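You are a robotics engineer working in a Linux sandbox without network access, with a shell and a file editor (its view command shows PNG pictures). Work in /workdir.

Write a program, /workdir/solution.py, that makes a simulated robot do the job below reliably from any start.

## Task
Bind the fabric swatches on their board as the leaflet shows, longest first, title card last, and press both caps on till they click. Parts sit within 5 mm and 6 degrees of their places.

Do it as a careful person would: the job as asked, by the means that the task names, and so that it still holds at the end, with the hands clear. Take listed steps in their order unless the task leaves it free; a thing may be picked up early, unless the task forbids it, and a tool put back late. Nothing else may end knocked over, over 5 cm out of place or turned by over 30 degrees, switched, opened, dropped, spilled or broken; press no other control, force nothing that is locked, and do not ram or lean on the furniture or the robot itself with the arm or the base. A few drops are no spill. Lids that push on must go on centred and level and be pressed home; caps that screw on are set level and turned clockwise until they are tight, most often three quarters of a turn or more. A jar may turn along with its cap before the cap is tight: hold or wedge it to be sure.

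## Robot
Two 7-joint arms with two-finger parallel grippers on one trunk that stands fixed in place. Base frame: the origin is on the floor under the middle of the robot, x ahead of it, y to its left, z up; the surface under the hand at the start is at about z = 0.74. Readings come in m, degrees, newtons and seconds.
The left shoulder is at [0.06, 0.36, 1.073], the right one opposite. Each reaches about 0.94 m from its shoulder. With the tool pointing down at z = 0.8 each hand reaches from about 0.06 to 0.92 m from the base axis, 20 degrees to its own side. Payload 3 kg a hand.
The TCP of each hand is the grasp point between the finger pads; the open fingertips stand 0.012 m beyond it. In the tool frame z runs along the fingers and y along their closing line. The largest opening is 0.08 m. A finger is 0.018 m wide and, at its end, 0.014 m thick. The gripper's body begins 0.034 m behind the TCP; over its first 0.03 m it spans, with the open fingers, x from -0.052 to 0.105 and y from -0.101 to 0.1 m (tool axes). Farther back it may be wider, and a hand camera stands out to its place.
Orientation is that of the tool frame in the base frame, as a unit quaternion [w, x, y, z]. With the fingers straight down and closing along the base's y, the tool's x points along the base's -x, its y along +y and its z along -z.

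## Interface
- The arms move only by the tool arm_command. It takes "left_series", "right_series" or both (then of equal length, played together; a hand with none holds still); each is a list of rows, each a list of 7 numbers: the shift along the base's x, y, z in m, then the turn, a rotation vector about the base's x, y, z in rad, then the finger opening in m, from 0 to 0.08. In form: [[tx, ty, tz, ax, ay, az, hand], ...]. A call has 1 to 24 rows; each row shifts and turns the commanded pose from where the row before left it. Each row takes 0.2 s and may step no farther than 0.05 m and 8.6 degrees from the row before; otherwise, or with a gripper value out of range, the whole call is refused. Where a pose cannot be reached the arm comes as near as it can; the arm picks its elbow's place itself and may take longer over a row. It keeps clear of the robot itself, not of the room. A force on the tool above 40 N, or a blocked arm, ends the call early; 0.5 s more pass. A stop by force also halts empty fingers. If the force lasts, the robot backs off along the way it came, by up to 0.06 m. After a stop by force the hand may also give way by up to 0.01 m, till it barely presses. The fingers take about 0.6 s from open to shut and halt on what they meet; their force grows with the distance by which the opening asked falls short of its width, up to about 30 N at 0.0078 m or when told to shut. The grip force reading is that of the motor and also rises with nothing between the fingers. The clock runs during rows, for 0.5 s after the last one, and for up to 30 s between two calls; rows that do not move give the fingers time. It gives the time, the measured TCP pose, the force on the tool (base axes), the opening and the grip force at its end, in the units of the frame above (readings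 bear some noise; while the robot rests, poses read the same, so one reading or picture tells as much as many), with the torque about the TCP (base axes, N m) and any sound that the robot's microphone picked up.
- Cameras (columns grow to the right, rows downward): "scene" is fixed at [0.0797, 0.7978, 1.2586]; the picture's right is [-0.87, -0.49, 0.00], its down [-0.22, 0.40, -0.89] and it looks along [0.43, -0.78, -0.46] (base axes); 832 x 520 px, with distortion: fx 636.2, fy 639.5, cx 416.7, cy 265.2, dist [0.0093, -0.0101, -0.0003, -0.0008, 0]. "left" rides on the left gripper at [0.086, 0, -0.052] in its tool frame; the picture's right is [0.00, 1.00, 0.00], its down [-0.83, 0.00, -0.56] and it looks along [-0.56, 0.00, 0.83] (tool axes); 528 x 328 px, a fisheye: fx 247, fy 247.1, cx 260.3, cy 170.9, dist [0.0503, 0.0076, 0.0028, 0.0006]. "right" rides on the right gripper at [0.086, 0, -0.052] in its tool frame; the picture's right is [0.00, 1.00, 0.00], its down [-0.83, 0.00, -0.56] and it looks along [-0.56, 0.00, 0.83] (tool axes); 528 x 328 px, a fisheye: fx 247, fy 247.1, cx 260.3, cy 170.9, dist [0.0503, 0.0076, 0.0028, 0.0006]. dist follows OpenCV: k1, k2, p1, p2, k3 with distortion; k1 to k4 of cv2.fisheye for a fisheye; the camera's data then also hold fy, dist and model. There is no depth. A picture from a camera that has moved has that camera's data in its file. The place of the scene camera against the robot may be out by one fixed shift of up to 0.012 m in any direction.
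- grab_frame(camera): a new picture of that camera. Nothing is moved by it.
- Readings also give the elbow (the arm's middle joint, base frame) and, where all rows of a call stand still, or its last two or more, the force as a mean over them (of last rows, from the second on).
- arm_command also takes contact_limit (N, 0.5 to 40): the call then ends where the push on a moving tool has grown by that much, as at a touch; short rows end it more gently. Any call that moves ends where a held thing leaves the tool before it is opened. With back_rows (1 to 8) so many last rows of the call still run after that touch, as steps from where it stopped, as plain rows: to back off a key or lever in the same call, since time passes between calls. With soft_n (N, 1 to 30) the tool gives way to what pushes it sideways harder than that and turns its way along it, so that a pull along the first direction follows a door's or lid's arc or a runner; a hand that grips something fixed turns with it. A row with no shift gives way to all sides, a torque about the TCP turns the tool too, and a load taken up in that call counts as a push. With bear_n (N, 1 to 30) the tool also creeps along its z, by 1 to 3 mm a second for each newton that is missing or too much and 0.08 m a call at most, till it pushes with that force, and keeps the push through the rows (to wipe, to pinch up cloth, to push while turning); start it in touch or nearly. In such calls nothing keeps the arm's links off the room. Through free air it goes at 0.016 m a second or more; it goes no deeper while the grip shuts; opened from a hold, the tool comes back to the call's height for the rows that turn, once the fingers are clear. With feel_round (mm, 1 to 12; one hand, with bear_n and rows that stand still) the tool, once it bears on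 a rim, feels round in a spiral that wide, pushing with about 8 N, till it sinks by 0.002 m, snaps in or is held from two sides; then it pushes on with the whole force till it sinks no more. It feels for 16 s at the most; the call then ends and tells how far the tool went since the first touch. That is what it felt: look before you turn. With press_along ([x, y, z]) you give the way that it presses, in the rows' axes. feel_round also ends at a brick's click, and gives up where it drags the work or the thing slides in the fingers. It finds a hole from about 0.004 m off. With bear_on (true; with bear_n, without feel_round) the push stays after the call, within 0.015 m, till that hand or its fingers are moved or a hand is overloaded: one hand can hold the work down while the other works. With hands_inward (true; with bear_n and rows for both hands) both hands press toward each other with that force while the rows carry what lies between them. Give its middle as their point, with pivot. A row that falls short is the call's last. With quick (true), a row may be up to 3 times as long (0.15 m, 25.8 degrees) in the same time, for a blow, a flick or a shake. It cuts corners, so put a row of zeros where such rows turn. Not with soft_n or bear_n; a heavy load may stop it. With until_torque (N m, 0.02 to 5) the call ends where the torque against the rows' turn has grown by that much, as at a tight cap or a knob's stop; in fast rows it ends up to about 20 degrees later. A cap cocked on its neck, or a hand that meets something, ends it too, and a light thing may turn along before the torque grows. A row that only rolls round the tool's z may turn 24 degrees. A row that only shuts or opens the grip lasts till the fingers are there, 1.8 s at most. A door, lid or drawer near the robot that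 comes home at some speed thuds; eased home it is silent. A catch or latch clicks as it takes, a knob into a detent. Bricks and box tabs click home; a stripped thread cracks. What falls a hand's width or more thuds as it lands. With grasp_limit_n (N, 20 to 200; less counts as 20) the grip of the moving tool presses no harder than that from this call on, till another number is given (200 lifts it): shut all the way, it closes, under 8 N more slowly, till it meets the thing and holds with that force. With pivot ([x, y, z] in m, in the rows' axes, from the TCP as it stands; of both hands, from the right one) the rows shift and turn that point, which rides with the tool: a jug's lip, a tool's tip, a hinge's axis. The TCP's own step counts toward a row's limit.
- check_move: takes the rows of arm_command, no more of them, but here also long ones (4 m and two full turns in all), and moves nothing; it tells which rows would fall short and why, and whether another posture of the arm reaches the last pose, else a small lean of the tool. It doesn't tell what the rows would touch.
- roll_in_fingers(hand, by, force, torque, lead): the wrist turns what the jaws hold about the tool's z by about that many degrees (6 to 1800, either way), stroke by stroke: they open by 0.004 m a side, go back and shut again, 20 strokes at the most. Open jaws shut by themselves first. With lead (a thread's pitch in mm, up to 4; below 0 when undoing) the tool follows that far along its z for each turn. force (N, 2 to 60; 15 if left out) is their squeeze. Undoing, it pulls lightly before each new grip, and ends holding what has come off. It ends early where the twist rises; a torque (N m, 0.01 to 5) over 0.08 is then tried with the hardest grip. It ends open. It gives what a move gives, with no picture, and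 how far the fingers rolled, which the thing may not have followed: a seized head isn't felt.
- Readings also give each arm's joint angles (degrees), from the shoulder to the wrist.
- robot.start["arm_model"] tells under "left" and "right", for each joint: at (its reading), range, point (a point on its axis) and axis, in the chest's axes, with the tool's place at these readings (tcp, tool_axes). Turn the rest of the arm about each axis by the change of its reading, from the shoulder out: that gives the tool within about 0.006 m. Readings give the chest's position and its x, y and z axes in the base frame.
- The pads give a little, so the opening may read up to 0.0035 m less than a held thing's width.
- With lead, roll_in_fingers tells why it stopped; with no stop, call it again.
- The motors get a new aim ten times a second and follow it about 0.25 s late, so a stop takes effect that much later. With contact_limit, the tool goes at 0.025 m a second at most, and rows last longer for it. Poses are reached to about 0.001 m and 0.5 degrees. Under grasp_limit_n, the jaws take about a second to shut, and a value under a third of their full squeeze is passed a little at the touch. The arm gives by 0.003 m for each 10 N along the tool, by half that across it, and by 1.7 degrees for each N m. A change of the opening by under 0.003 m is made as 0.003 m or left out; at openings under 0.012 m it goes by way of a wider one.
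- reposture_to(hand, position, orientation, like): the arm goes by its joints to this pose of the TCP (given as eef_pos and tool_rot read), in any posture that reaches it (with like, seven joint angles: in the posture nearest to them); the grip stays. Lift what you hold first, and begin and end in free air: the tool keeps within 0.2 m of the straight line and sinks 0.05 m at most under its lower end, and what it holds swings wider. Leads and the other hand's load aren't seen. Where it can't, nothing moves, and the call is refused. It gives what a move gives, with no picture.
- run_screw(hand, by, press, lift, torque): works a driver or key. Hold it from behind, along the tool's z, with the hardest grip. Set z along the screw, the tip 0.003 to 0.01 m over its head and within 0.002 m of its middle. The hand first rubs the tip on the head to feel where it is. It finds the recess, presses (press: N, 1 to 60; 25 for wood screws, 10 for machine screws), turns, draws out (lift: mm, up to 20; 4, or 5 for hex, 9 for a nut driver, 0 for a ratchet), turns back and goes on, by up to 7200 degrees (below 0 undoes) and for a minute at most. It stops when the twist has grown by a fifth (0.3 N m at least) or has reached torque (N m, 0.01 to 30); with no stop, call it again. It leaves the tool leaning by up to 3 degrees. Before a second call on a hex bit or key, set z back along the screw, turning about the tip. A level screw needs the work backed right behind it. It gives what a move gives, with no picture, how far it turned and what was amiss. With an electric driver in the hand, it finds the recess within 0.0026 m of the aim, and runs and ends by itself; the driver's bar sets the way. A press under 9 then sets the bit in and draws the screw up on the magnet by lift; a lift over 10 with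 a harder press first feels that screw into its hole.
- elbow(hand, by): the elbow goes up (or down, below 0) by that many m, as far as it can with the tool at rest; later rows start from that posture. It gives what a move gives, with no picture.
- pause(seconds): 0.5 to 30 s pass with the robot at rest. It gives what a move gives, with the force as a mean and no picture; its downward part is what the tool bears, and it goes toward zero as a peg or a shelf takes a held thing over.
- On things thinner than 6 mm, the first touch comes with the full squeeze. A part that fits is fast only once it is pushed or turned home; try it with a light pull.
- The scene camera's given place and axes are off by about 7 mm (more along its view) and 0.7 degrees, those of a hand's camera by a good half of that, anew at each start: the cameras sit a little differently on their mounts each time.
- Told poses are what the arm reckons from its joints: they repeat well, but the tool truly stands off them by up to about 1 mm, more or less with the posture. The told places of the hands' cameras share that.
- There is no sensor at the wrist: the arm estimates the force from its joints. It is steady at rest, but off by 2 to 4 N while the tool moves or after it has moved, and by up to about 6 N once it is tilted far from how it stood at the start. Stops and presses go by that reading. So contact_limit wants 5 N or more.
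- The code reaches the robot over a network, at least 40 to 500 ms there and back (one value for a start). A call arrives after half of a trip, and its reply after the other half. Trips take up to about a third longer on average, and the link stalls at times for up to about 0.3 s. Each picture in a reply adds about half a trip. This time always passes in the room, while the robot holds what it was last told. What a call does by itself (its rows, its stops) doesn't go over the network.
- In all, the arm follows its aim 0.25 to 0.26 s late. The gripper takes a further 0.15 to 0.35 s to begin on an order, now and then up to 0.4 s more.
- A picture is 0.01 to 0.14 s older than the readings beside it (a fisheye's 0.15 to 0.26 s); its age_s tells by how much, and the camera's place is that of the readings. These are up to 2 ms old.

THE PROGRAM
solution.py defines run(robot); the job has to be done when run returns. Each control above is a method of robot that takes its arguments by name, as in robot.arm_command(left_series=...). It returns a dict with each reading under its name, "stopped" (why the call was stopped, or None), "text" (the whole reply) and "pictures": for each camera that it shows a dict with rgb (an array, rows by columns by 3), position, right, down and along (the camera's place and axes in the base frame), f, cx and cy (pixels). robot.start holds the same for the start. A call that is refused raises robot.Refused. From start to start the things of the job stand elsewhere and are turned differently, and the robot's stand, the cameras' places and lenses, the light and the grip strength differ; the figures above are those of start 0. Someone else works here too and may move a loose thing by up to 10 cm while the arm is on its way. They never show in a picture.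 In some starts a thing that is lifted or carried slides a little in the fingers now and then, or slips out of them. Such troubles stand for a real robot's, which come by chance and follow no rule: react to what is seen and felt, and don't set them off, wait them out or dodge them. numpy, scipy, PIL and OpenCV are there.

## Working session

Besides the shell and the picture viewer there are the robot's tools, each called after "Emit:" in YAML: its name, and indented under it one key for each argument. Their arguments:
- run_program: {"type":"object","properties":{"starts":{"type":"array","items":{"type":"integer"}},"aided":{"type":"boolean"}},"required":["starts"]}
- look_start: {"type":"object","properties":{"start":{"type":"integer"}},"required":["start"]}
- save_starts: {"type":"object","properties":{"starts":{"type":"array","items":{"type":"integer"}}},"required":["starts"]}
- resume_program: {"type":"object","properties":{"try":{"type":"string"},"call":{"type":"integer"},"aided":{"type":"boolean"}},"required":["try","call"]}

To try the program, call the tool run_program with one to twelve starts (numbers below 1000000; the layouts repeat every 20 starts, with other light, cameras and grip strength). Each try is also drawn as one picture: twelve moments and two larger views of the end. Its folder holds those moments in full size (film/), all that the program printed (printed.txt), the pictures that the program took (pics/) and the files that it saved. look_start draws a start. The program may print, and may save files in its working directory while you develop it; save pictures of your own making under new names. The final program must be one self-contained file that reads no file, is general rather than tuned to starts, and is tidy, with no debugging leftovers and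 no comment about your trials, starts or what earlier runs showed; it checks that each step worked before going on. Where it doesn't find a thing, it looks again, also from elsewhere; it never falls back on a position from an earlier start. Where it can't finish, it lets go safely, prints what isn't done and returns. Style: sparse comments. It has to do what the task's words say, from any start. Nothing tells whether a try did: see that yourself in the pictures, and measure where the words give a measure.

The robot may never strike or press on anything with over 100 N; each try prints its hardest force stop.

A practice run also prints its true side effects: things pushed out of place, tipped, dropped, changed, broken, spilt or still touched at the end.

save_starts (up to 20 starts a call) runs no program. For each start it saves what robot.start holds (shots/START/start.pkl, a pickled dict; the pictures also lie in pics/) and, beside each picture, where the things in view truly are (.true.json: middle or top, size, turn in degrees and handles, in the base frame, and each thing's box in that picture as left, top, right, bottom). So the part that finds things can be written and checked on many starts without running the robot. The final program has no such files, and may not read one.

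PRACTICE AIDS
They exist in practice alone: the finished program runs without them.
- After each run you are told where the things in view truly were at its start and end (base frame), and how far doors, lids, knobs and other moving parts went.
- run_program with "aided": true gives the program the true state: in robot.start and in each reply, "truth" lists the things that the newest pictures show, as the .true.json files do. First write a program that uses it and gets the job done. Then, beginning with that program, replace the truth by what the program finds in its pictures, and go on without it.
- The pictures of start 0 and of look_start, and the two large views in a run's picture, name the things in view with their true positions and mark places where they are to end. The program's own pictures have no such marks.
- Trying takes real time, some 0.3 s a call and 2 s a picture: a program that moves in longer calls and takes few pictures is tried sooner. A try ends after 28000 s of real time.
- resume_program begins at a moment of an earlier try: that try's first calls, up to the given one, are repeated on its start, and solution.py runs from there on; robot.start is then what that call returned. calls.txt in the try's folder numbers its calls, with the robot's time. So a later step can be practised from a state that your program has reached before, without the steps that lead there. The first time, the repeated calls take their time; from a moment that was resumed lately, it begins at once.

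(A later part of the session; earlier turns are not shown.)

```bash
cd /workdir/dev && cat p6_scene.py; sed -n 1,230p p7_job.py
```

```text
# ---------------------------------------------------------------- the scene

class Scene:
    """Where the things were last seen, and how far the work has got."""

    def __init__(self):
        self.cards, self.tints, self.rests, self.caps = [], [], [], []
        self.board, self.bound, self.capped = None, 0, 0
        self.leaflet = np.inf

    @property
    def card(self):
        """The card whose turn it is."""
        return self.cards[self.bound]

    def lay_out(self, cards, tints):
        """Notes the cards, the rests under them and, right behind the farthest thing, the foot of the leaflet."""
        self.cards, self.tints = cards, tints
        comb = np.vstack([patch(-0.055, 0.055, 0.014, -THICK), patch(-0.009, 0.009, 0.044, SPINE_TOP - ON_REST)])
        self.rests = [card.points(comb + [MARGIN - card.length / 2, 0, 0]) for card in cards]
        self.leaflet = 12 * MM + max(points[:, 0].max() for points in [self.surfaces(), self.card.corners()])

    def surfaces(self, skip=1):
        """Points on the flat things, leaving out so many of the loose cards that come next."""
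        board = self.board
        parts = self.rests + [card.skin() for card in self.cards[self.bound + skip:]]
        parts += [board.points(patch(MARGIN - LENGTHS[i], MARGIN, WIDTH / 2, stack_top(i + 1))) for i in range(self.bound)]
        return np.vstack(parts + [board.points(patch(BOARD_END - BOARD_L, BOARD_END, BOARD_W / 2, BOARD_TOP))])

    def obstacles(self, but=(), posts=(0, 1)):
        """Points on the tops of all things but the card whose turn it is and the given caps."""
        caps = [cap for cap in self.caps if cap not in but]
        caps += [Cap(at_height(tip, CAP_HOME), turn(0)) for tip in self.board.tips[:self.capped]]
        tips = [self.board.tips[post] + (POST_R + MM) * circle(8) for post in posts]
        return np.vstack([self.surfaces(), *tips] + [cap.skin() for cap in caps])

    def ways_out(self, thing, dead_ends):
        """Straight slides of a thing, each with its cost and that of the way on to a place with room for the fingers."""
        frame, fixed, reach = turn(thing.yaw), self.obstacles(but=self.caps), 30
        half, cells = np.ptp(thing.corners() @ frame, axis=0)[:2] / 2, np.arange(-reach, reach + 1)
        places = (thing.skin().mean(0) + 0.01 * lattice(cells, cells) @ frame.T).reshape(len(cells), -1, 3)

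        def covered(points, margin):
            scale = frame[:, :2] / (half + margin)
            return cKDTree(points @ scale).query_ball_point(places @ scale, 1, p=np.inf, return_length=True)

        outside = np.linalg.norm(places[..., :2] - np.clip(places[..., :2], *OPEN_TABLE), axis=2)
        under, tried = covered(fixed, -MM), cKDTree(np.array(dead_ends)[:, :2]).query(places[..., :2])[0]
        toll = 0.3 + (under > 0) + np.sqrt(under) / 6 + outside / 0.05
        roomy = (covered(self.obstacles(but=[thing]), [0.008, 0.026]) == 0) & (outside < 0.05) & (tried > 0.03)
        onward = np.where(roomy, np.linalg.norm(places - MID_TABLE, axis=2) / 0.1 + outside / 0.005, 1e3)
        for _ in cells:
            onward = np.minimum(onward, cv2.erode(onward, ring(0.5)) + toll)

        up = thing.axes[:, 2] if isinstance(thing, Card) else UP
        underside, ways = (thing.corners() @ up).min(), []
        for way in np.round(circle(8)).astype(int):
            path = tuple(reach + np.outer(way[:2], range(14)))
            steps = 0.01 * np.outer(range(14), frame @ way)
            hits = [np.sum((thing.gaps(fixed - step) < 0) & ((fixed - step) @ up > underside + 2.5 * MM)) for step in steps]
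            costs = np.cumsum(toll[path]) * np.linalg.norm(way) + 2 * onward[path] + 6 * (tried[path] < 0.015)
            costs += np.maximum.accumulate(hits) / 4
            ways += [(costs[n], steps[n]) for n in (2, 4, 6, 9, 13)]
        return ways

    def which(self, card):
        """Index of a card that was seen again; only one that has been in the hand can lie face down."""
        if card.title:
            return TITLE
        if card.face_down:
            return min(self.bound, TITLE - 1)
        return int(np.argmin([np.linalg.norm(card.tint - tint) for tint in self.tints[:TITLE]]))

    def note_board(self, view):
        """Updates the board if it shows; tells whether it stands where it was expected."""
        old, new = self.board, find_board(view, self.bound, self.capped, self.board)
        self.board = new or old
        return old.stands_like(new)

    def note_cards(self, view):
        """Updates the loose cards that show in the picture; tells whether the next one is among them."""
        seen = {}
        for card in sorted(find_cards(view, self.tints[self.bound:]), key=lambda card: card.support - card.face_down):
            seen[self.which(card)] = card
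        if self.bound not in seen:
            card = fit_card(view, self.card, level=self.card.tilt < 1)
            if card.support > 0.7 and self.looks_like_next(view, card):
                seen[self.bound] = card
        for index, card in seen.items():
            old = self.cards[index]
            moved = apart(view.hit(view.project(card.place), old.place[2]), old.place) > 8 * MM or abs(wrap(card.yaw - old.yaw)) > 8
            if index == self.bound or (index > self.bound and moved):
                card.length = LENGTHS[index]
                self.cards[index] = self.come_to_rest(view, card, index == self.bound)
        return self.bound in seen

    def looks_like_next(self, view, card, least=0.2):
        back, card = shows_back(view, card), copy.copy(card)
        if back or card.face_down:
            return back and card.face_down
        return read_fabric(view, card) > least and np.argmin([np.linalg.norm(card.tint - t) for t in self.tints]) == self.bound

    def come_to_rest(self, view, card, on_top):
        """A level card is moved along the line of sight to the height of what it seems to lie on."""
        under = self.surfaces() if on_top else NOTHING
        levels = ON_REST, TABLE + THICK, np.max(under[card.gaps(under) < -3 * MM, 2], initial=TABLE) + THICK
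        z = min(levels, key=lambda z: abs(z - card.place[2]))
        if card.tilt < 1 and abs(card.place[2] - z) < 5.5 * min(card.grain + 0.1 * MM, MM):
            return card.moved(view.hit(view.project(card.place), z))
        return card

    def note_card_home(self, view):
        """Counts the next card as bound if the picture shows it on both posts, and tells whether it does."""
        board = find_board(view, self.bound + 1, known=self.board)
        if not board:
            return False
        home = at_height(board.place, stack_top(self.bound + 1))
        card = fit_card(view, self.card.moved(home, turn(board.yaw)))
        if card.support < 0.6 or np.linalg.norm(card.place - home) > 3 * MM:
            return False
        view, card.face_down = view.without(*board.posts(home[2])), False
        if not (self.looks_like_next(view, card, 0.6) and starts_in_place(view, card, self.tints[self.bound])):
            return False
        self.board, self.bound = board, self.bound + 1
        return True

    def note_caps(self, view):
        """Adds the loose caps that show in the picture, and forgets those that should show and don't."""
        tops, seen = cKDTree(self.surfaces(0)), []
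        for pixel in brass_blobs(view):
            ray = np.array([view.hit(pixel, z) for z in np.arange(CAP_HOME, TABLE + CAP_H / 2 - MM, -2 * MM)])
            resting = np.r_[tops.query(ray - CAP_H / 2 * UP)[0][:-1] < 3 * MM, True]
            cap = best_cap([view], ray[np.argmax(resting)], 6)
            taken = [*self.board.tips[:self.capped], *(other.place for other in seen)]
            if cap.support > 0.45 and cap.place[0] < self.leaflet + 0.05 and all(apart(cap.place, p) > 1.4 * CAP_R for p in taken):
                seen.append(cap)
        self.caps = seen + [cap for cap in self.caps if all(apart(cap.place, new.place) > 1.6 * CAP_R for new in seen)
                            and not (view.sees(cap.place + 3 * CAP_R * circle(8)).all() and view.grain(cap.place) < MM)]


def cards_on_rests(view):
    return [card.moved(view.hit(view.project(card.place), ON_REST)) for card in find_cards(view)]


def group_sightings(views):
    groups = []
    for view in views:
        for card in find_cards(view):
            pixels = view.project(card.points(HOLES))
            place = view.hit(pixels, ON_REST).mean(0)
            near = [group for first, group in groups if apart(first, place) < 0.025]
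            if not near:
                groups.append((place, []))
            (near[0] if near else groups[-1][1]).append((view, pixels, 0.25 * card.grain))
    return [group for _, group in groups]


def rank_cards(sightings):
    """The cards in binding order with their tints, or None if some are missing."""
    groups = []
    for card in sorted(sightings, key=lambda card: card.grain):
        near = [g for g in groups if apart(g[0].place, card.place) < 0.02 and np.linalg.norm(g[0].tint - card.tint) < 0.25]
        if not near:
            groups.append([])
        (near[0] if near else groups[-1]).append(card)
    cost = np.ones((len(LENGTHS), len(groups)))
    for j, group in enumerate(groups):
        lengths = [card.length for card in group if card.length]
        if group[0].title:
            cost[TITLE, j] = 0.01 * group[0].grain
        elif lengths:
            cost[:TITLE, j] = abs(LENGTHS[:TITLE] - np.median(lengths))
    rows, cols = linear_sum_assignment(cost ** 2)
    if len(rows) < len(LENGTHS) or cost[rows, cols].max() > 9 * MM:
        return None
    cards = [Card(groups[j][0].place, groups[j][0].axes, LENGTHS[i], i == TITLE) for i, j in zip(rows, cols)]
    tints = [np.median([card.tint for card in groups[j]], 0) for j in cols]
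    if min(np.linalg.norm(a - b) for i, a in enumerate(tints[:TITLE]) for b in tints[:i]) < 0.05:
        return None
    return cards, tints


# ---------------------------------------------------------------- the job

TRIES = 32
GAP = 1.1 * MM
BITE = 3.4 * MM
DETOUR = 12.0
TIP_OVER = 103


class Stuck(Exception):
    pass


class Job:
    def __init__(self, robot):
        self.hands = [Hand(robot, "left"), Hand(robot, "right")]
        self.scene = Scene()
        self.setbacks, self.dead_ends, self.chance = 0, [], np.random.default_rng(0)

    def make_room(self, hand):
        for other in self.hands:
            if other is not hand:
                other.park()
        if hand.wound_up and not hand.held:
            hand.park(straighten=True)

    def cheapest(self, options, judge):
        """Cost and outcome of the best option; after setbacks the costs are blurred, so that other ways get their turn."""
        blur, best = 0.6 * np.clip(self.setbacks - 1, 0, 4), (np.inf, None)
        for cost, option in sorted(((cost + blur * self.chance.random(), rest) for cost, *rest in options), key=lambda o: o[0]):
            if cost >= best[0]:
                break
            extra, outcome = judge(*option)
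            if cost + extra < best[0]:
                best = cost + extra, outcome
        return best

    # ------------------------------------------------------------ looking

    def overview(self, hand, x, y, z=0.93):
        hand.travel([x, y, z], posture(180, 0))
        return hand.look()

    def calibrate(self, hand, views, attempt):
        """Looks at one card from several sides to learn how the camera sits on the hand."""
        cards = [card for view in views for card in cards_on_rests(view)]
        if not cards:
            return False
        card = min(cards, key=lambda card: apart(card.place, [0.65, (0.25, 0.1, 0.4)[attempt] * hand.side]))
        for yaw, lean, back, z in ((180, 0, -0.03, 0.0), (90, 10, 0.03, 0.0), (10, 20, 0.06, 0.03), (10, 20, 0.0, 0.0)):
            yaw *= hand.side
            tcp = at_height(card.place, CARRY + z - 0.01) - back * turn(yaw)[:, 0] - [0.03 * (lean == 10), 0, 0]
            hand.travel([min(tcp[0], 0.74), *tcp[1:]], posture(yaw, lean))
            views.append(hand.look())
        for _ in range(2):
            hand.camera.sightings = group_sightings(views)
            miss = hand.camera.calibrate()
        sides = [np.ptp([hand.winding(view.axes) for view, _, _ in group]) for group in hand.camera.sightings]
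        return miss < 1.5 * MM and max(sides, default=0) > 80

    def survey(self):
        scene, views, sightings = self.scene, [], []
        for hand in self.hands:
            if views:
                self.make_room(hand)
            for attempt in range(3):
                own = [self.overview(hand, x, y * hand.side) for x, y in ((0.46, 0.1), (0.46, 0.34), (0.64, 0.32), (0.63, 0.08))]
                for view in own:
                    hand.camera.learn_cast(view)
                if self.calibrate(hand, own, attempt):
                    break
            views += own
        more = [(hand, x, y * hand.side) for hand in self.hands[::-1]
                for x, y in ((0.42, 0.03), (0.54, 0.18), (0.5, 0.44), (0.7, 0.42), (0.72, 0.2), (0.56, 0.0))]
        fresh = list(views)
        while True:
            for view in fresh:
                sightings += cards_on_rests(view)
                board = find_board(view, 0)
                if board and (not board.stands_like(scene.board) or board.grain < 1.3 * scene.board.grain):
                    scene.board = board
            ranked = rank_cards(sightings)
            if ranked and scene.board:
                break
            if not more:
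                raise Stuck("the board was not found" if ranked else "not all of the cards were found")
            hand, x, y = more.pop(0)
            self.make_room(hand)
            fresh = [self.overview(hand, x, y, 0.9)]
            views += fresh
        scene.lay_out(*ranked)
        for view in views:
            scene.note_caps(view)
        scene.leaflet = max([scene.leaflet] + [cap.place[0] + CAP_R + 12 * MM for cap in scene.caps])
        for hand in self.hands:
            hand.leaflet = scene.leaflet

    def look_at(self, point, height=CARRY - 5 * MM, slant=0.0, hand=None):
        """A picture from above the point, by the nearer hand or by the given one, which then keeps its posture."""
        if hand:
            postures = [hand.axes]
        else:
            hand = self.hands[int(point[1] < 0)]
            postures = [posture(heading(point - hand.shoulder) + 10 * hand.side, lean) for lean in (20, 12, 4, -4, -12)]
        self.make_room(hand)
        poses = [hand.drawn_in(*hand.lookout(point, axes, height, slant)) for axes in postures]
        hand.travel(*max(poses, key=lambda pose: min(hand.slack(pose), 0.04)))
        return hand.look()

    def views_around(self, near, hand=None):
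        """Pictures from above a place, then from all round it and, with empty hands, from all over the table."""
        spots = [near + step for step in np.vstack([[0, 0, 0], 0.09 * circle(5)])]
        if not hand:
            spots += sorted(lattice([0.43, 0.61, 0.79], [-0.42, -0.25, -0.08, 0.09, 0.26, 0.43]), key=lambda spot: apart(spot, near))
        for spot in spots:
            yield self.look_at(np.array([np.clip(spot[0], 0.42, self.scene.leaflet - 0.04), spot[1], ON_REST]), 0.89, hand=hand)

    def seek_board(self, hand):
        """Looks for the board with the loaded hand; failing that, puts the load down and searches the table."""
        scene, old = self.scene, self.scene.board
        for searcher in (hand, None):
            for view in self.views_around(old.place, searcher):
                scene.note_board(view.without(hand.load.corners()) if hand.held else view)
                if scene.board is not old:
                    return
            self.put_down(hand)
        raise Stuck("the board was not found again")

    # ------------------------------------------------------------ making room for a good hold

    def put_down(self, hand):
        """Lays what the hand holds on an open spot of the table; a face-down card is stood on end there to tip over."""
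        if not hand.held:
            return
        held, around = hand.held, self.scene.obstacles()
        lean = np.clip(lean_of(held.axes.T), -26, 47)
        tipping = held.face_down and lean > 37
        aim = self.scene.board.yaw + 180 * tipping

        def judge(spot, yaw):
            axes = posture(yaw, lean)
            lying = held.carried_by(spot, axes)
            if tipping:
                axes = posture(yaw, lean - TIP_OVER)
                spot = lying.skin().mean(0) - (held.length / 2 - 0.015) * turn(yaw)[:, 0]
            depth = TABLE - held.carried_by(spot, axes).corners()[:, 2].min()
            tcp = spot + (max(depth, landing((spot, axes), (0, 0), NOTHING)) + 1.5 * MM) * UP
            cost = strain(hand.slack((tcp, axes), (at_height(tcp, tcp[2] + 0.08), axes)))
            if cost == np.inf or lying.corners()[:, 0].min() < OPEN_TABLE[0, 0] - 0.05:
                return np.inf, None
            cost += abs(wrap(lying.yaw - aim)) / 60 * isinstance(held, Card) + 6 * ramp(-lying.gaps(around).min(), -0.04, 0)
            return cost + 6 * (landing((tcp, axes), (0, held.width + 0.025), around) > 0), (tcp, axes)

        spots = lattice(*(np.arange(low, high, 0.02) for low, high in OPEN_TABLE.T), [TABLE])
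        spots = spots[cKDTree(around[:, :2]).query(spots[:, :2])[0] > 0.045]
        options = [(apart(spot, hand.tcp) / 0.3 + apart(spot, MID_TABLE) / 0.3 + abs(yaw - hand.winding(hand.axes)) / 400, spot, yaw)
                   for spot in spots for yaw in hand.side * np.arange(-30, 270, 20)]
        _, pose = self.cheapest(options, judge)
        if pose and hand.travel(pose[0] + 0.08 * UP, pose[1]):
            hand.lower(*pose)
        elif hand.held:
            hand.lower(at_height(hand.tcp, TABLE + 0.018), hand.axes)
        tipping = tipping and hand.held
        hand.set_grip(held.width + 0.012)
        if tipping:
            hand.move(hand.tcp - 0.04 * hand.axes[:, 2] + 0.04 * UP, step=0.01, contact_limit=9)
        hand.rise()

    def plan_shove(self, thing):
        """The hand, its pose and its step, and whether the thing is drawn by its top rather than pushed by its edge."""
        scene, skin = self.scene, thing.skin()
        around, fixed = scene.obstacles(but=[thing]), scene.obstacles(but=scene.caps)
        self.dead_ends.append(skin.mean(0))
        low_side = 0.4 * skin.mean(0) + 0.6 * skin[skin[:, 2] < skin[:, 2].min() + 2 * MM].mean(0)
        propped = thing.corners()[:, 2].min() > TABLE + 3 * MM

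        def judge(hand, axes, step, drawn):
            way = step / np.linalg.norm(step)
            rim = skin[skin @ way < (skin @ way).min() + 3 * MM]
            tcp = low_side if drawn else rim.mean(0) - (0.017 + 0.005 * abs(way @ axes[:, 1])) * way
            cost = strain(hand.slack(*[(at_height(tcp + share * step, z), axes) for share in (0, 1) for z in (ON_REST, CARRY)]))
            if cost == np.inf:
                return cost, None
            lowest = GAP + max(landing((tcp + share * step, axes), (0, 0.008), fixed if share else around)
                               for share in np.linspace(0, 1, 7))
            if drawn:
                lift = landing((tcp, axes), (0, 0), skin)
                return (cost if lift > lowest else np.inf), (hand, tcp + lift * UP, axes, step, drawn)
            bite = np.percentile(rim[:, 2], 60) - (tcp[2] + lowest - finger_depth(axes))
            return (cost if bite > 2.5 * MM else np.inf), (hand, tcp + lowest * UP, axes, step + 0.008 * way, drawn)

        options = []
        for cost, step in scene.ways_out(thing, self.dead_ends):
            yaw, askew = heading(step), abs(np.sin(np.radians(2 * (heading(step) - thing.yaw))))
            options += [(cost + extra + abs(lean) / 15 - hand.side * thing.place[1], hand, posture(yaw + flip, lean), step, drawn)
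                        for hand in self.hands for flip in range(0, 360, 90) for lean in (0, 18, -18, 36)
                        for drawn, extra in ((False, 3 * askew + flip % 180 / 90), (True, 2 + 8 * propped))]
        return self.cheapest(options, judge)[1]

    def shove(self, thing):
        """Slides a thing that the fingers can't get round toward the open; returns where it should be then."""
        plan = self.plan_shove(thing)
        if not plan:
            return thing.place
        hand, tcp, axes, step, drawn = plan
        self.make_room(hand)
        hand.grip = 0.0
        if hand.travel(at_height(tcp, max(CARRY, tcp[2] + 0.02)), axes) and hand.move(tcp + 0.015 * UP, contact_limit=9):
            if drawn:
                hand.move(tcp - 0.008 * UP, step=2 * MM, contact_limit=6)
                hand.move(hand.tcp + step, step=5 * MM, bear_n=6)
            elif hand.lower(tcp, axes):
                hand.move(hand.tcp + step, step=7 * MM, contact_limit=9)
        near = thing.place + (hand.tcp - tcp) * [1, 1, 0]
        hand.rise()
        hand.set_grip(0.07)
        return near

    # ------------------------------------------------------------ cards

    def seek_card(self, near):
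        scene = self.scene
        for view in self.views_around(near):
            if scene.note_card_home(view):
                return
            scene.note_board(view)
            if scene.note_cards(view):
                scene.note_cards(self.look_at(scene.card.points([-0.01, 0, 0])))
                return
        raise Stuck(f"card {scene.bound + 1} was not found again")
```

```bash
cd /workdir/dev && sed -n 230,601p p7_job.py
```

```text
        raise Stuck(f"card {scene.bound + 1} was not found again")

    def board_poses(self, held):
        """Where the hand looks at the posts, hovers over them and lets go of the held card."""
        scene, lens = self.scene, (LENS - held.place) @ held.axes
        back = max(0.032, MARGIN + 0.008 + (MARGIN - lens[0]) * 0.04 / lens[2])
        spots = [[-back, 0, POST_TOP + THICK + 0.02], [0, 0, POST_TOP + THICK + 3 * MM], [0, 0, stack_top(scene.bound + 1) + MM]]
        look, hover, low = (held.tool_pose(scene.board.points(spot), turn(scene.board.yaw)) for spot in spots)
        return look, hover, low

    def threading(self, hand, held, around):
        """The cost of threading the card with that hold, and the height at which the hand has to let go."""
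        look, hover, low = self.board_poses(held)
        angles = sight_angles(look, np.vstack([self.scene.board.tips, held.carried_by(*look).points(HOLES)]))
        cost = strain(hand.slack(look, hover, low))
        if cost == np.inf or held.face_down or angles.min() < 3 or angles.max() > 56:
            return np.inf, None
        z = low[0][2] + max(0, landing(low, (WIDTH - 6 * MM, 0.069), around) + MM)
        return (cost + max(0, z - low[0][2] - 8 * MM) / (5 * MM), z) if z < hover[0][2] - 7.5 * MM else (np.inf, None)

    def plan_card(self):
        """The hand, the hold and the opening for the next card; a hold that doesn't suit the board is the last choice."""
        card, around = self.scene.card, self.scene.obstacles()

        def judge(hand, hold, back, opening, margin):
            low_edge = WIDTH / 2 * abs(hold[2, 1])
            above = min(2 * MM, 7 * MM - low_edge)
            tcp, axes = card.points([-back, 0, above]), card.axes @ hold
            cost = strain(hand.slack((tcp, axes), (at_height(tcp, CARRY), axes)))
            if cost == np.inf:
                return cost, None
            lift = max(0, landing((tcp, axes), (WIDTH - 2 * MM, opening + 2 * margin), around) + GAP)
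            if finger_depth(hold) - low_edge - above - lift * card.axes[2, 2] < BITE:
                return np.inf, None
            held = card.held_by(tcp + lift * UP, axes)
            cost += lift / (1.5 * MM) * (1 + abs(back + MARGIN - card.length / 2) / 0.05)
            return cost + min(self.threading(hand, held, around)[0], DETOUR), (hand, held, opening)

        def awkwardness(flip, lean, back):
            if not card.face_down:
                return abs(lean - 20) / 30 + abs(back - 35 * MM) / 0.03 + 1.5 * (back < 0.02) + flip / 90
            ahead = card.length - MARGIN - back if flip else MARGIN + back
            return (47 - lean) / 5 + abs(ahead - 0.075) / 0.015

        slope = elevation(card.axes[:, 1])
        rolls = [0] + [roll * np.sign(slope) for roll in (5, 10, 15, 20) if roll < abs(slope) + 2]
        leans = (47, 41) if card.face_down else (20, 27, 34, 41, 12, 4, -4, -12)
        backs = [back * MM for back in (35, 29, 42, 49, 58, 68, 82, 100, 120, 140, 15, 0) if back * MM < card.length - 0.021]
        openings = [(0, 0.072, 5 * MM), (0.5, 0.067, 4 * MM), (1.3, 0.063, 3 * MM), (3.5, 0.062, MM)]
        options = [(awkwardness(flip, lean, back) + tight + abs(roll) / 2 + 0.5 - hand.side * card.place[1],
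                    hand, spin(np.radians([-roll, 0, 0])) @ posture(flip, lean), back, *opening)
                   for hand in self.hands for flip in (0, 180) for lean in leans for roll in rolls
                   for back in backs for tight, *opening in openings]
        return self.cheapest(options, judge)[1]

    def pick_card(self, hand, held, opening):
        """Takes the next card by its edges, unless it lies otherwise than was planned for."""
        scene = self.scene
        self.make_room(hand)
        hand.grip = opening
        planned = scene.card
        tcp, axes = held.tool_pose(planned.place, planned.axes)
        if not hand.travel(at_height(tcp, max(CARRY - 0.01, tcp[2] + 0.04)), axes):
            return False
        for last in (False, True):
            view = hand.look()
            scene.note_caps(view)
            if not scene.note_cards(view) and view.sees(scene.card.points(HOLES)).all():
                self.seek_card(planned.place)
                return False
            card = scene.card
            if not card.lies_like(planned):
                return False
            tcp, axes = held.tool_pose(card.place, card.axes)
            tcp[2] += max(0, landing((tcp, axes), (opening, opening), NOTHING) + GAP)
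            if not (hand.lower(tcp, axes) if last else hand.move(tcp + 0.028 * UP, axes, contact_limit=9)):
                break
        else:
            if hand.grasp(card, 20):
                hand.rise()
                return True
        hand.rise()
        self.seek_card(planned.place)
        return False

    def regard_card(self, hand):
        """A new picture, by which the hold on the card is updated; also tells whether the card sat still."""
        view = hand.look()
        if not hand.held:
            return view, False
        last = hand.load
        best = fit_card(view, last, level=False)
        if best.support < 0.75:
            for pitch in (0, -8, 8, -18, 18, -30, 30):
                for slide in lattice([0, -4 * MM, 4 * MM, -9 * MM, 9 * MM], [0], [0, -4 * MM]):
                    swing = spin(last.axes[:, 1] * np.radians(pitch))
                    guess = last.moved(hand.tcp + swing @ (last.points(slide) - hand.tcp), swing @ last.axes)
                    best = max(best, fit_card(view, guess, level=False), key=lambda card: card.support)
                if best.support > 0.85:
                    break
        best = best if best.support > 0.55 else last
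        hand.held = best.held_by(*hand.pose)
        return view.without(best.corners(1.5 * MM)), np.linalg.norm(best.place - last.place) < 0.9 * MM

    def thread_card(self, hand):
        """Lowers the held card over the posts and lets go; it stays in the hand if that can't be done."""
        scene = self.scene
        self.regard_card(hand)
        for _ in range(6):
            if not hand.held or self.threading(hand, hand.held, scene.obstacles())[0] == np.inf:
                return
            hand.travel(*self.board_poses(hand.held)[0])
            view, _ = self.regard_card(hand)
            if not self.board_is_there(hand, view):
                continue
            for _ in range(3):
                tcp, axes = self.board_poses(hand.held)[1]
                there = hand.move(tcp + 3 * MM * UP, axes) and hand.held and hand.settle(tcp, axes)
                view, steady = self.regard_card(hand)
                if steady or not there or not hand.held:
                    break
            z = self.threading(hand, hand.held, scene.obstacles())[1] if there and steady else None
            if not z or rim_match(view, scene.board, scene.bound) < -0.2:
                continue
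            touched = not hand.move(at_height(hand.tcp, z), step=5 * MM, contact_limit=7)
            view, _ = self.regard_card(hand)
            if hand.held and hand.load.place[2] < POST_TOP + 1.5 * MM and rim_match(view, scene.board, scene.bound) > -0.2:
                if touched:
                    hand.move(hand.tcp + MM * UP)
                hand.set_grip(0.068)
            hand.rise(tcp[2] + 0.01)

    def board_is_there(self, hand, view):
        """Whether the loaded hand's picture shows the board where it was expected; it is sought if it doesn't show."""
        old = self.scene.board
        if not hand.held or self.scene.note_board(view):
            return bool(hand.held)
        if self.scene.board is old:
            self.seek_board(hand)
        return False

    def bind_card(self):
        scene, index, misses = self.scene, self.scene.bound, 0
        self.dead_ends = []
        for self.setbacks in range(TRIES):
            plan = self.plan_card() if misses < 4 else None
            misses += 1
            if not plan:
                misses = 0
                self.seek_card(self.shove(scene.card) if self.setbacks else scene.card.place)
            elif self.pick_card(*plan):
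                hand, misses = plan[0], 0
                self.thread_card(hand)
                self.put_down(hand)
                hand.grip, near = 0.068, hand.released.place
                views = (self.look_at(scene.board.place, CARRY - 0.01, slant, hand) for slant in (15, -10))
                if apart(near, scene.board.place) > 0.05 or not any(scene.note_card_home(view) for view in views):
                    self.seek_card(near)
            if scene.bound > index:
                return
        raise Stuck(f"card {index + 1} could not be put on the posts")

    # ------------------------------------------------------------ caps

    def seek_caps(self, near):
        scene, views = self.scene, self.views_around(near)
        while len(scene.caps) < 2 - scene.capped and (view := next(views, None)):
            scene.note_caps(view)
        if not scene.caps:
            raise Stuck("a cap was not found")

    def examine_cap(self, cap):
        """Looks at a cap from three places to see where and how it lies; None if it isn't there."""
        scene, hand = self.scene, self.hands[int(cap.place[1] < 0)]
        views = [self.look_at(cap.place)]
        for aside in (1, -1):
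            views.append(self.look_at(cap.place + hand.axes @ [0.02, 0.055 * aside, 0] * [1, 1, 0], hand=hand))
        scene.note_caps(views[0])
        cap = min(scene.caps, key=lambda other: apart(other.place, cap.place), default=None)
        if cap is None or not all(view.sees(cap.place) for view in views):
            return None
        scene.caps.remove(cap)
        cap = best_cap(views, fit_cap(views, cap).place)
        if cap.support < 0.5:
            return None
        scene.caps.append(cap)
        return cap

    def capping(self, hand, lean):
        """The cost and the tool axes of the best way to put a cap on the next post at that lean."""
        scene = self.scene
        around, tip = scene.obstacles(posts=[1 - scene.capped]), scene.board.tips[scene.capped]

        def judge(axes):
            tcp = at_height(tip, CAP_HOME - CAP_H / 2 + finger_depth(axes) + 1.6 * MM)
            cost = strain(hand.slack((tcp, axes), self.post_lookouts(hand, axes)[0]))
            return (cost + sum(penalty * (landing((tcp, axes), (0.014, opening), around) > 0)
                               for opening, penalty in ((0.025, 20), (0.034, 2))) if cost < np.inf else cost), axes

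        bearing = heading(tip - hand.shoulder)
        cost, axes = self.cheapest([(abs(roll - 30) / 300, posture(bearing + roll * hand.side, lean)) for roll in range(-30, 300, 10)], judge)
        return (cost, axes) if cost < 20 else (np.inf, None)

    def post_lookouts(self, hand, axes):
        """Poses from which a hand that holds a cap sees both posts from one side, the better one first."""
        tcp, _ = hand.lookout(self.scene.board.place, axes, CARRY - 5 * MM, 22 - lean_of(axes))
        return sorted(((tcp + aside * axes[:, 1] * [1, 1, 0], axes) for aside in (0.04, -0.04)), key=lambda pose: -min(hand.slack(pose), 0.04))

    def plan_cap(self, cap):
        """The hand, its pose and its opening for the cap; an overturned one is taken so that leaning the hand rights it."""
        around, dome = self.scene.obstacles(but=[cap]), cap.axes[:, 2]

        def judge(hand, axes, opening):
            tcp = cap.place + (finger_depth(axes) - CAP_H / 2 + 1.6 * MM) * UP
            cost = strain(hand.slack((tcp, axes), (at_height(tcp, CARRY), axes)))
            lift = max(0, landing((tcp, axes), (0.015, opening + 4 * MM), around) + GAP) if cost < np.inf else 1
            return (cost + lift / MM, (hand, tcp + lift * UP - cap.place, axes, opening)) if lift < 4.5 * MM else (np.inf, None)

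        ways = []
        for hand in self.hands:
            if dome[2] > 0.9:
                for lean in (5, 14, 23, 32, -5, -14):
                    cost = abs(lean - 5) / 25 + min(self.capping(hand, lean)[0], DETOUR)
                    ways += [(cost, hand, yaw, lean) for yaw in range(0, 360, 10)]
            elif dome[2] < -0.9:
                ways += [(0, hand, yaw, 40) for yaw in range(0, 360, 10)]
            else:
                for lean in (-26, -18, -10, 5, 18, 31, 39, 47):
                    costs = (lean + 26) / 10, DETOUR, (47 - lean) / 10, DETOUR
                    ways += [(cost, hand, heading(dome) + 90 * i, lean) for i, cost in enumerate(costs)]
        return self.cheapest([(cost + tight + 0.5 - hand.side * cap.place[1]
                               + abs(hand.side * (hand.winding(posture(yaw, 0)) - heading(cap.place - hand.shoulder)) - 30) / 300,
                               hand, posture(yaw, lean), opening)
                              for cost, hand, yaw, lean in ways for tight, opening in ((0, 0.034), (1, 0.024))], judge)[1]

    def pick_cap(self, cap, hand, offset, axes, opening):
        """Takes the cap, unless it has been moved."""
        self.make_room(hand)
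        hand.grip = opening
        if not hand.travel(*hand.drawn_in(*hand.lookout(cap.place, axes, CARRY, 8))):
            return False
        views = [hand.look()]
        seen = fit_cap(views, cap)
        if seen.support < 0.45:
            return False
        tcp = seen.place + offset
        if not (hand.move(at_height(tcp, hand.tcp[2]), axes) and hand.move(tcp + 0.025 * UP, contact_limit=9)):
            return False
        views.append(hand.look())
        seen = fit_cap(views, seen)
        if seen.support < 0.45:
            return False
        base = TABLE + CAP_H / 2 if seen.place[2] < TABLE + CAP_H / 2 + 2.5 * MM else seen.place[2]
        if hand.lower(at_height(seen.place, base) + offset, axes) and hand.grasp(seen, 25):
            self.scene.caps.remove(cap)
            view = hand.look()
            gripped = fit_cap([view], seen)
            if hand.held and gripped.support > 0.45:
                # The fingers have centred the cap sideways; its height is set so that this picture agrees lengthwise.
                ray, ahead = gripped.place - view.place, turn(hand.winding(axes))[:, 0]
                shift = np.clip((seen.place - gripped.place) @ ahead, -1.5 * MM, 1.5 * MM)
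                hand.held = gripped.moved(gripped.place + ray * shift / min(ray @ ahead, -0.05)).held_by(*hand.pose)
        hand.rise()
        return hand.grip == 0

    def regard_cap(self, hand):
        """A new picture, by which the hold on the cap is updated; also tells whether the cap sat still."""
        view = hand.look()
        if not hand.held:
            return view, False
        last = hand.load
        fits = [fit_cap([view], last.moved(last.place - sunk * MM * UP)) for sunk in (0, 3, 6, 9)]
        score, best = max(((cap.support + brass_fill(view, cap), cap) for cap in fits), key=lambda fit: fit[0])
        place = view.hit(view.project(best.place), last.place[2])
        sight = (last.place - view.place) / np.linalg.norm(last.place - view.place)
        if score < 0.68 or np.linalg.norm(np.cross(place - last.place, sight)) < 1.1 * MM:
            return view, True
        away = (last.place - view.place) * [1, 1, 0]
        outward = (place - last.place) @ away / (away @ away)
        if outward * np.linalg.norm(away) < -1.3 * MM:
            place = place - outward * away + outward * (view.place[2] - last.place[2]) * UP
        hand.held = last.moved(place).held_by(*hand.pose)
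        return view, False

    def set_cap(self, hand):
        """Sets the held cap on the next post, presses it till it clicks and lets go; tells whether it is on."""
        scene, lean, misses = self.scene, lean_of(hand.axes), 0
        guesses = np.vstack([[0, 0, 0], 2 * MM * circle(6)[[0, 3, 1, 4, 2, 5]]])
        for attempt in range(10):
            axes = self.capping(hand, lean)[1]
            if not hand.held or axes is None or misses == len(guesses):
                break
            hand.travel(*hand.drawn_in(*self.post_lookouts(hand, axes)[(attempt - misses) // 2 % 2]))
            view, _ = self.regard_cap(hand)
            if not self.board_is_there(hand, view):
                continue
            aim = scene.board.tips[scene.capped] + (CAP_H / 2 + 3 * MM) * UP + turn(hand.winding(axes)) @ guesses[misses]
            for _ in range(3):
                tcp = aim - axes @ hand.held.place
                there = hand.move(tcp + 3 * MM * UP, axes) and hand.held and hand.settle(tcp, axes)
                view, steady = self.regard_cap(hand)
                if steady or not there or not hand.held:
                    break
            if not there or not steady or rim_match(view, scene.board, scene.bound) < -0.2:
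                continue
            hand.heard = ""
            hand.move(hand.tcp + (CAP_HOME + 4 * MM - aim[2]) * UP, step=1.2 * MM, contact_limit=7)
            if hand.held and hand.load.place[2] < CAP_HOME + 6.5 * MM:
                return self.press_cap(hand)
            misses += 1
        return False

    def press_cap(self, hand):
        """Presses harder and harder, and lets go once the cap has clicked; tells whether it has."""
        for force in (14, 22, 30):
            hand.move(hand.tcp - 0.014 * UP, step=3 * MM, contact_limit=force)
            if "snap" in hand.heard or "click" in hand.heard:
                hand.set_grip(0.025)
                hand.rise()
                return True
            if not hand.stopped or not hand.held:
                break
        return False

    def fit_cap_on(self):
        scene = self.scene
        near, misses, self.dead_ends = scene.board.place, 0, []
        for self.setbacks in range(TRIES):
            if self.setbacks:
                scene.note_board(self.look_at(scene.board.place, 0.86))
            self.seek_caps(near)
            choice = sorted(scene.caps, key=lambda cap: apart(cap.place, scene.board.place))
            cap = self.examine_cap(choice[self.setbacks // 8 % len(choice)])
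            if not cap:
                continue
            plan = self.plan_cap(cap) if misses < 3 else None
            misses += 1
            if not plan:
                near, misses = self.shove(cap), 0
                scene.caps.remove(cap)
            elif self.pick_cap(cap, *plan):
                hand, misses = plan[0], 0
                if cap.tilt < 20 and self.set_cap(hand):
                    scene.capped += 1
                    return
                self.put_down(hand)
                near = hand.released.place
        raise Stuck("a cap could not be put on its post")

    def finish(self, refusal):
        """Lays down what is still held and takes both hands out of the way."""
        for hand in sorted(self.hands, key=lambda hand: hand.held is None):
            try:
                self.put_down(hand)
                hand.park()
            except refusal as reason:
                print(f"The {hand.name} hand could not be parked: {reason}")


def run(robot):
    job = Job(robot)
    try:
        job.survey()
        while job.scene.bound < len(LENGTHS):
            job.bind_card()
        while job.scene.capped < 2:
            job.fit_cap_on()
        print("Done: all cards are bound and both caps are on.")
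    except (Stuck, robot.Refused) as trouble:
        print(f"Not done: {trouble}; {job.scene.bound} of 8 cards and {job.scene.capped} of 2 caps are on.")
    finally:
        job.finish(robot.Refused)
```

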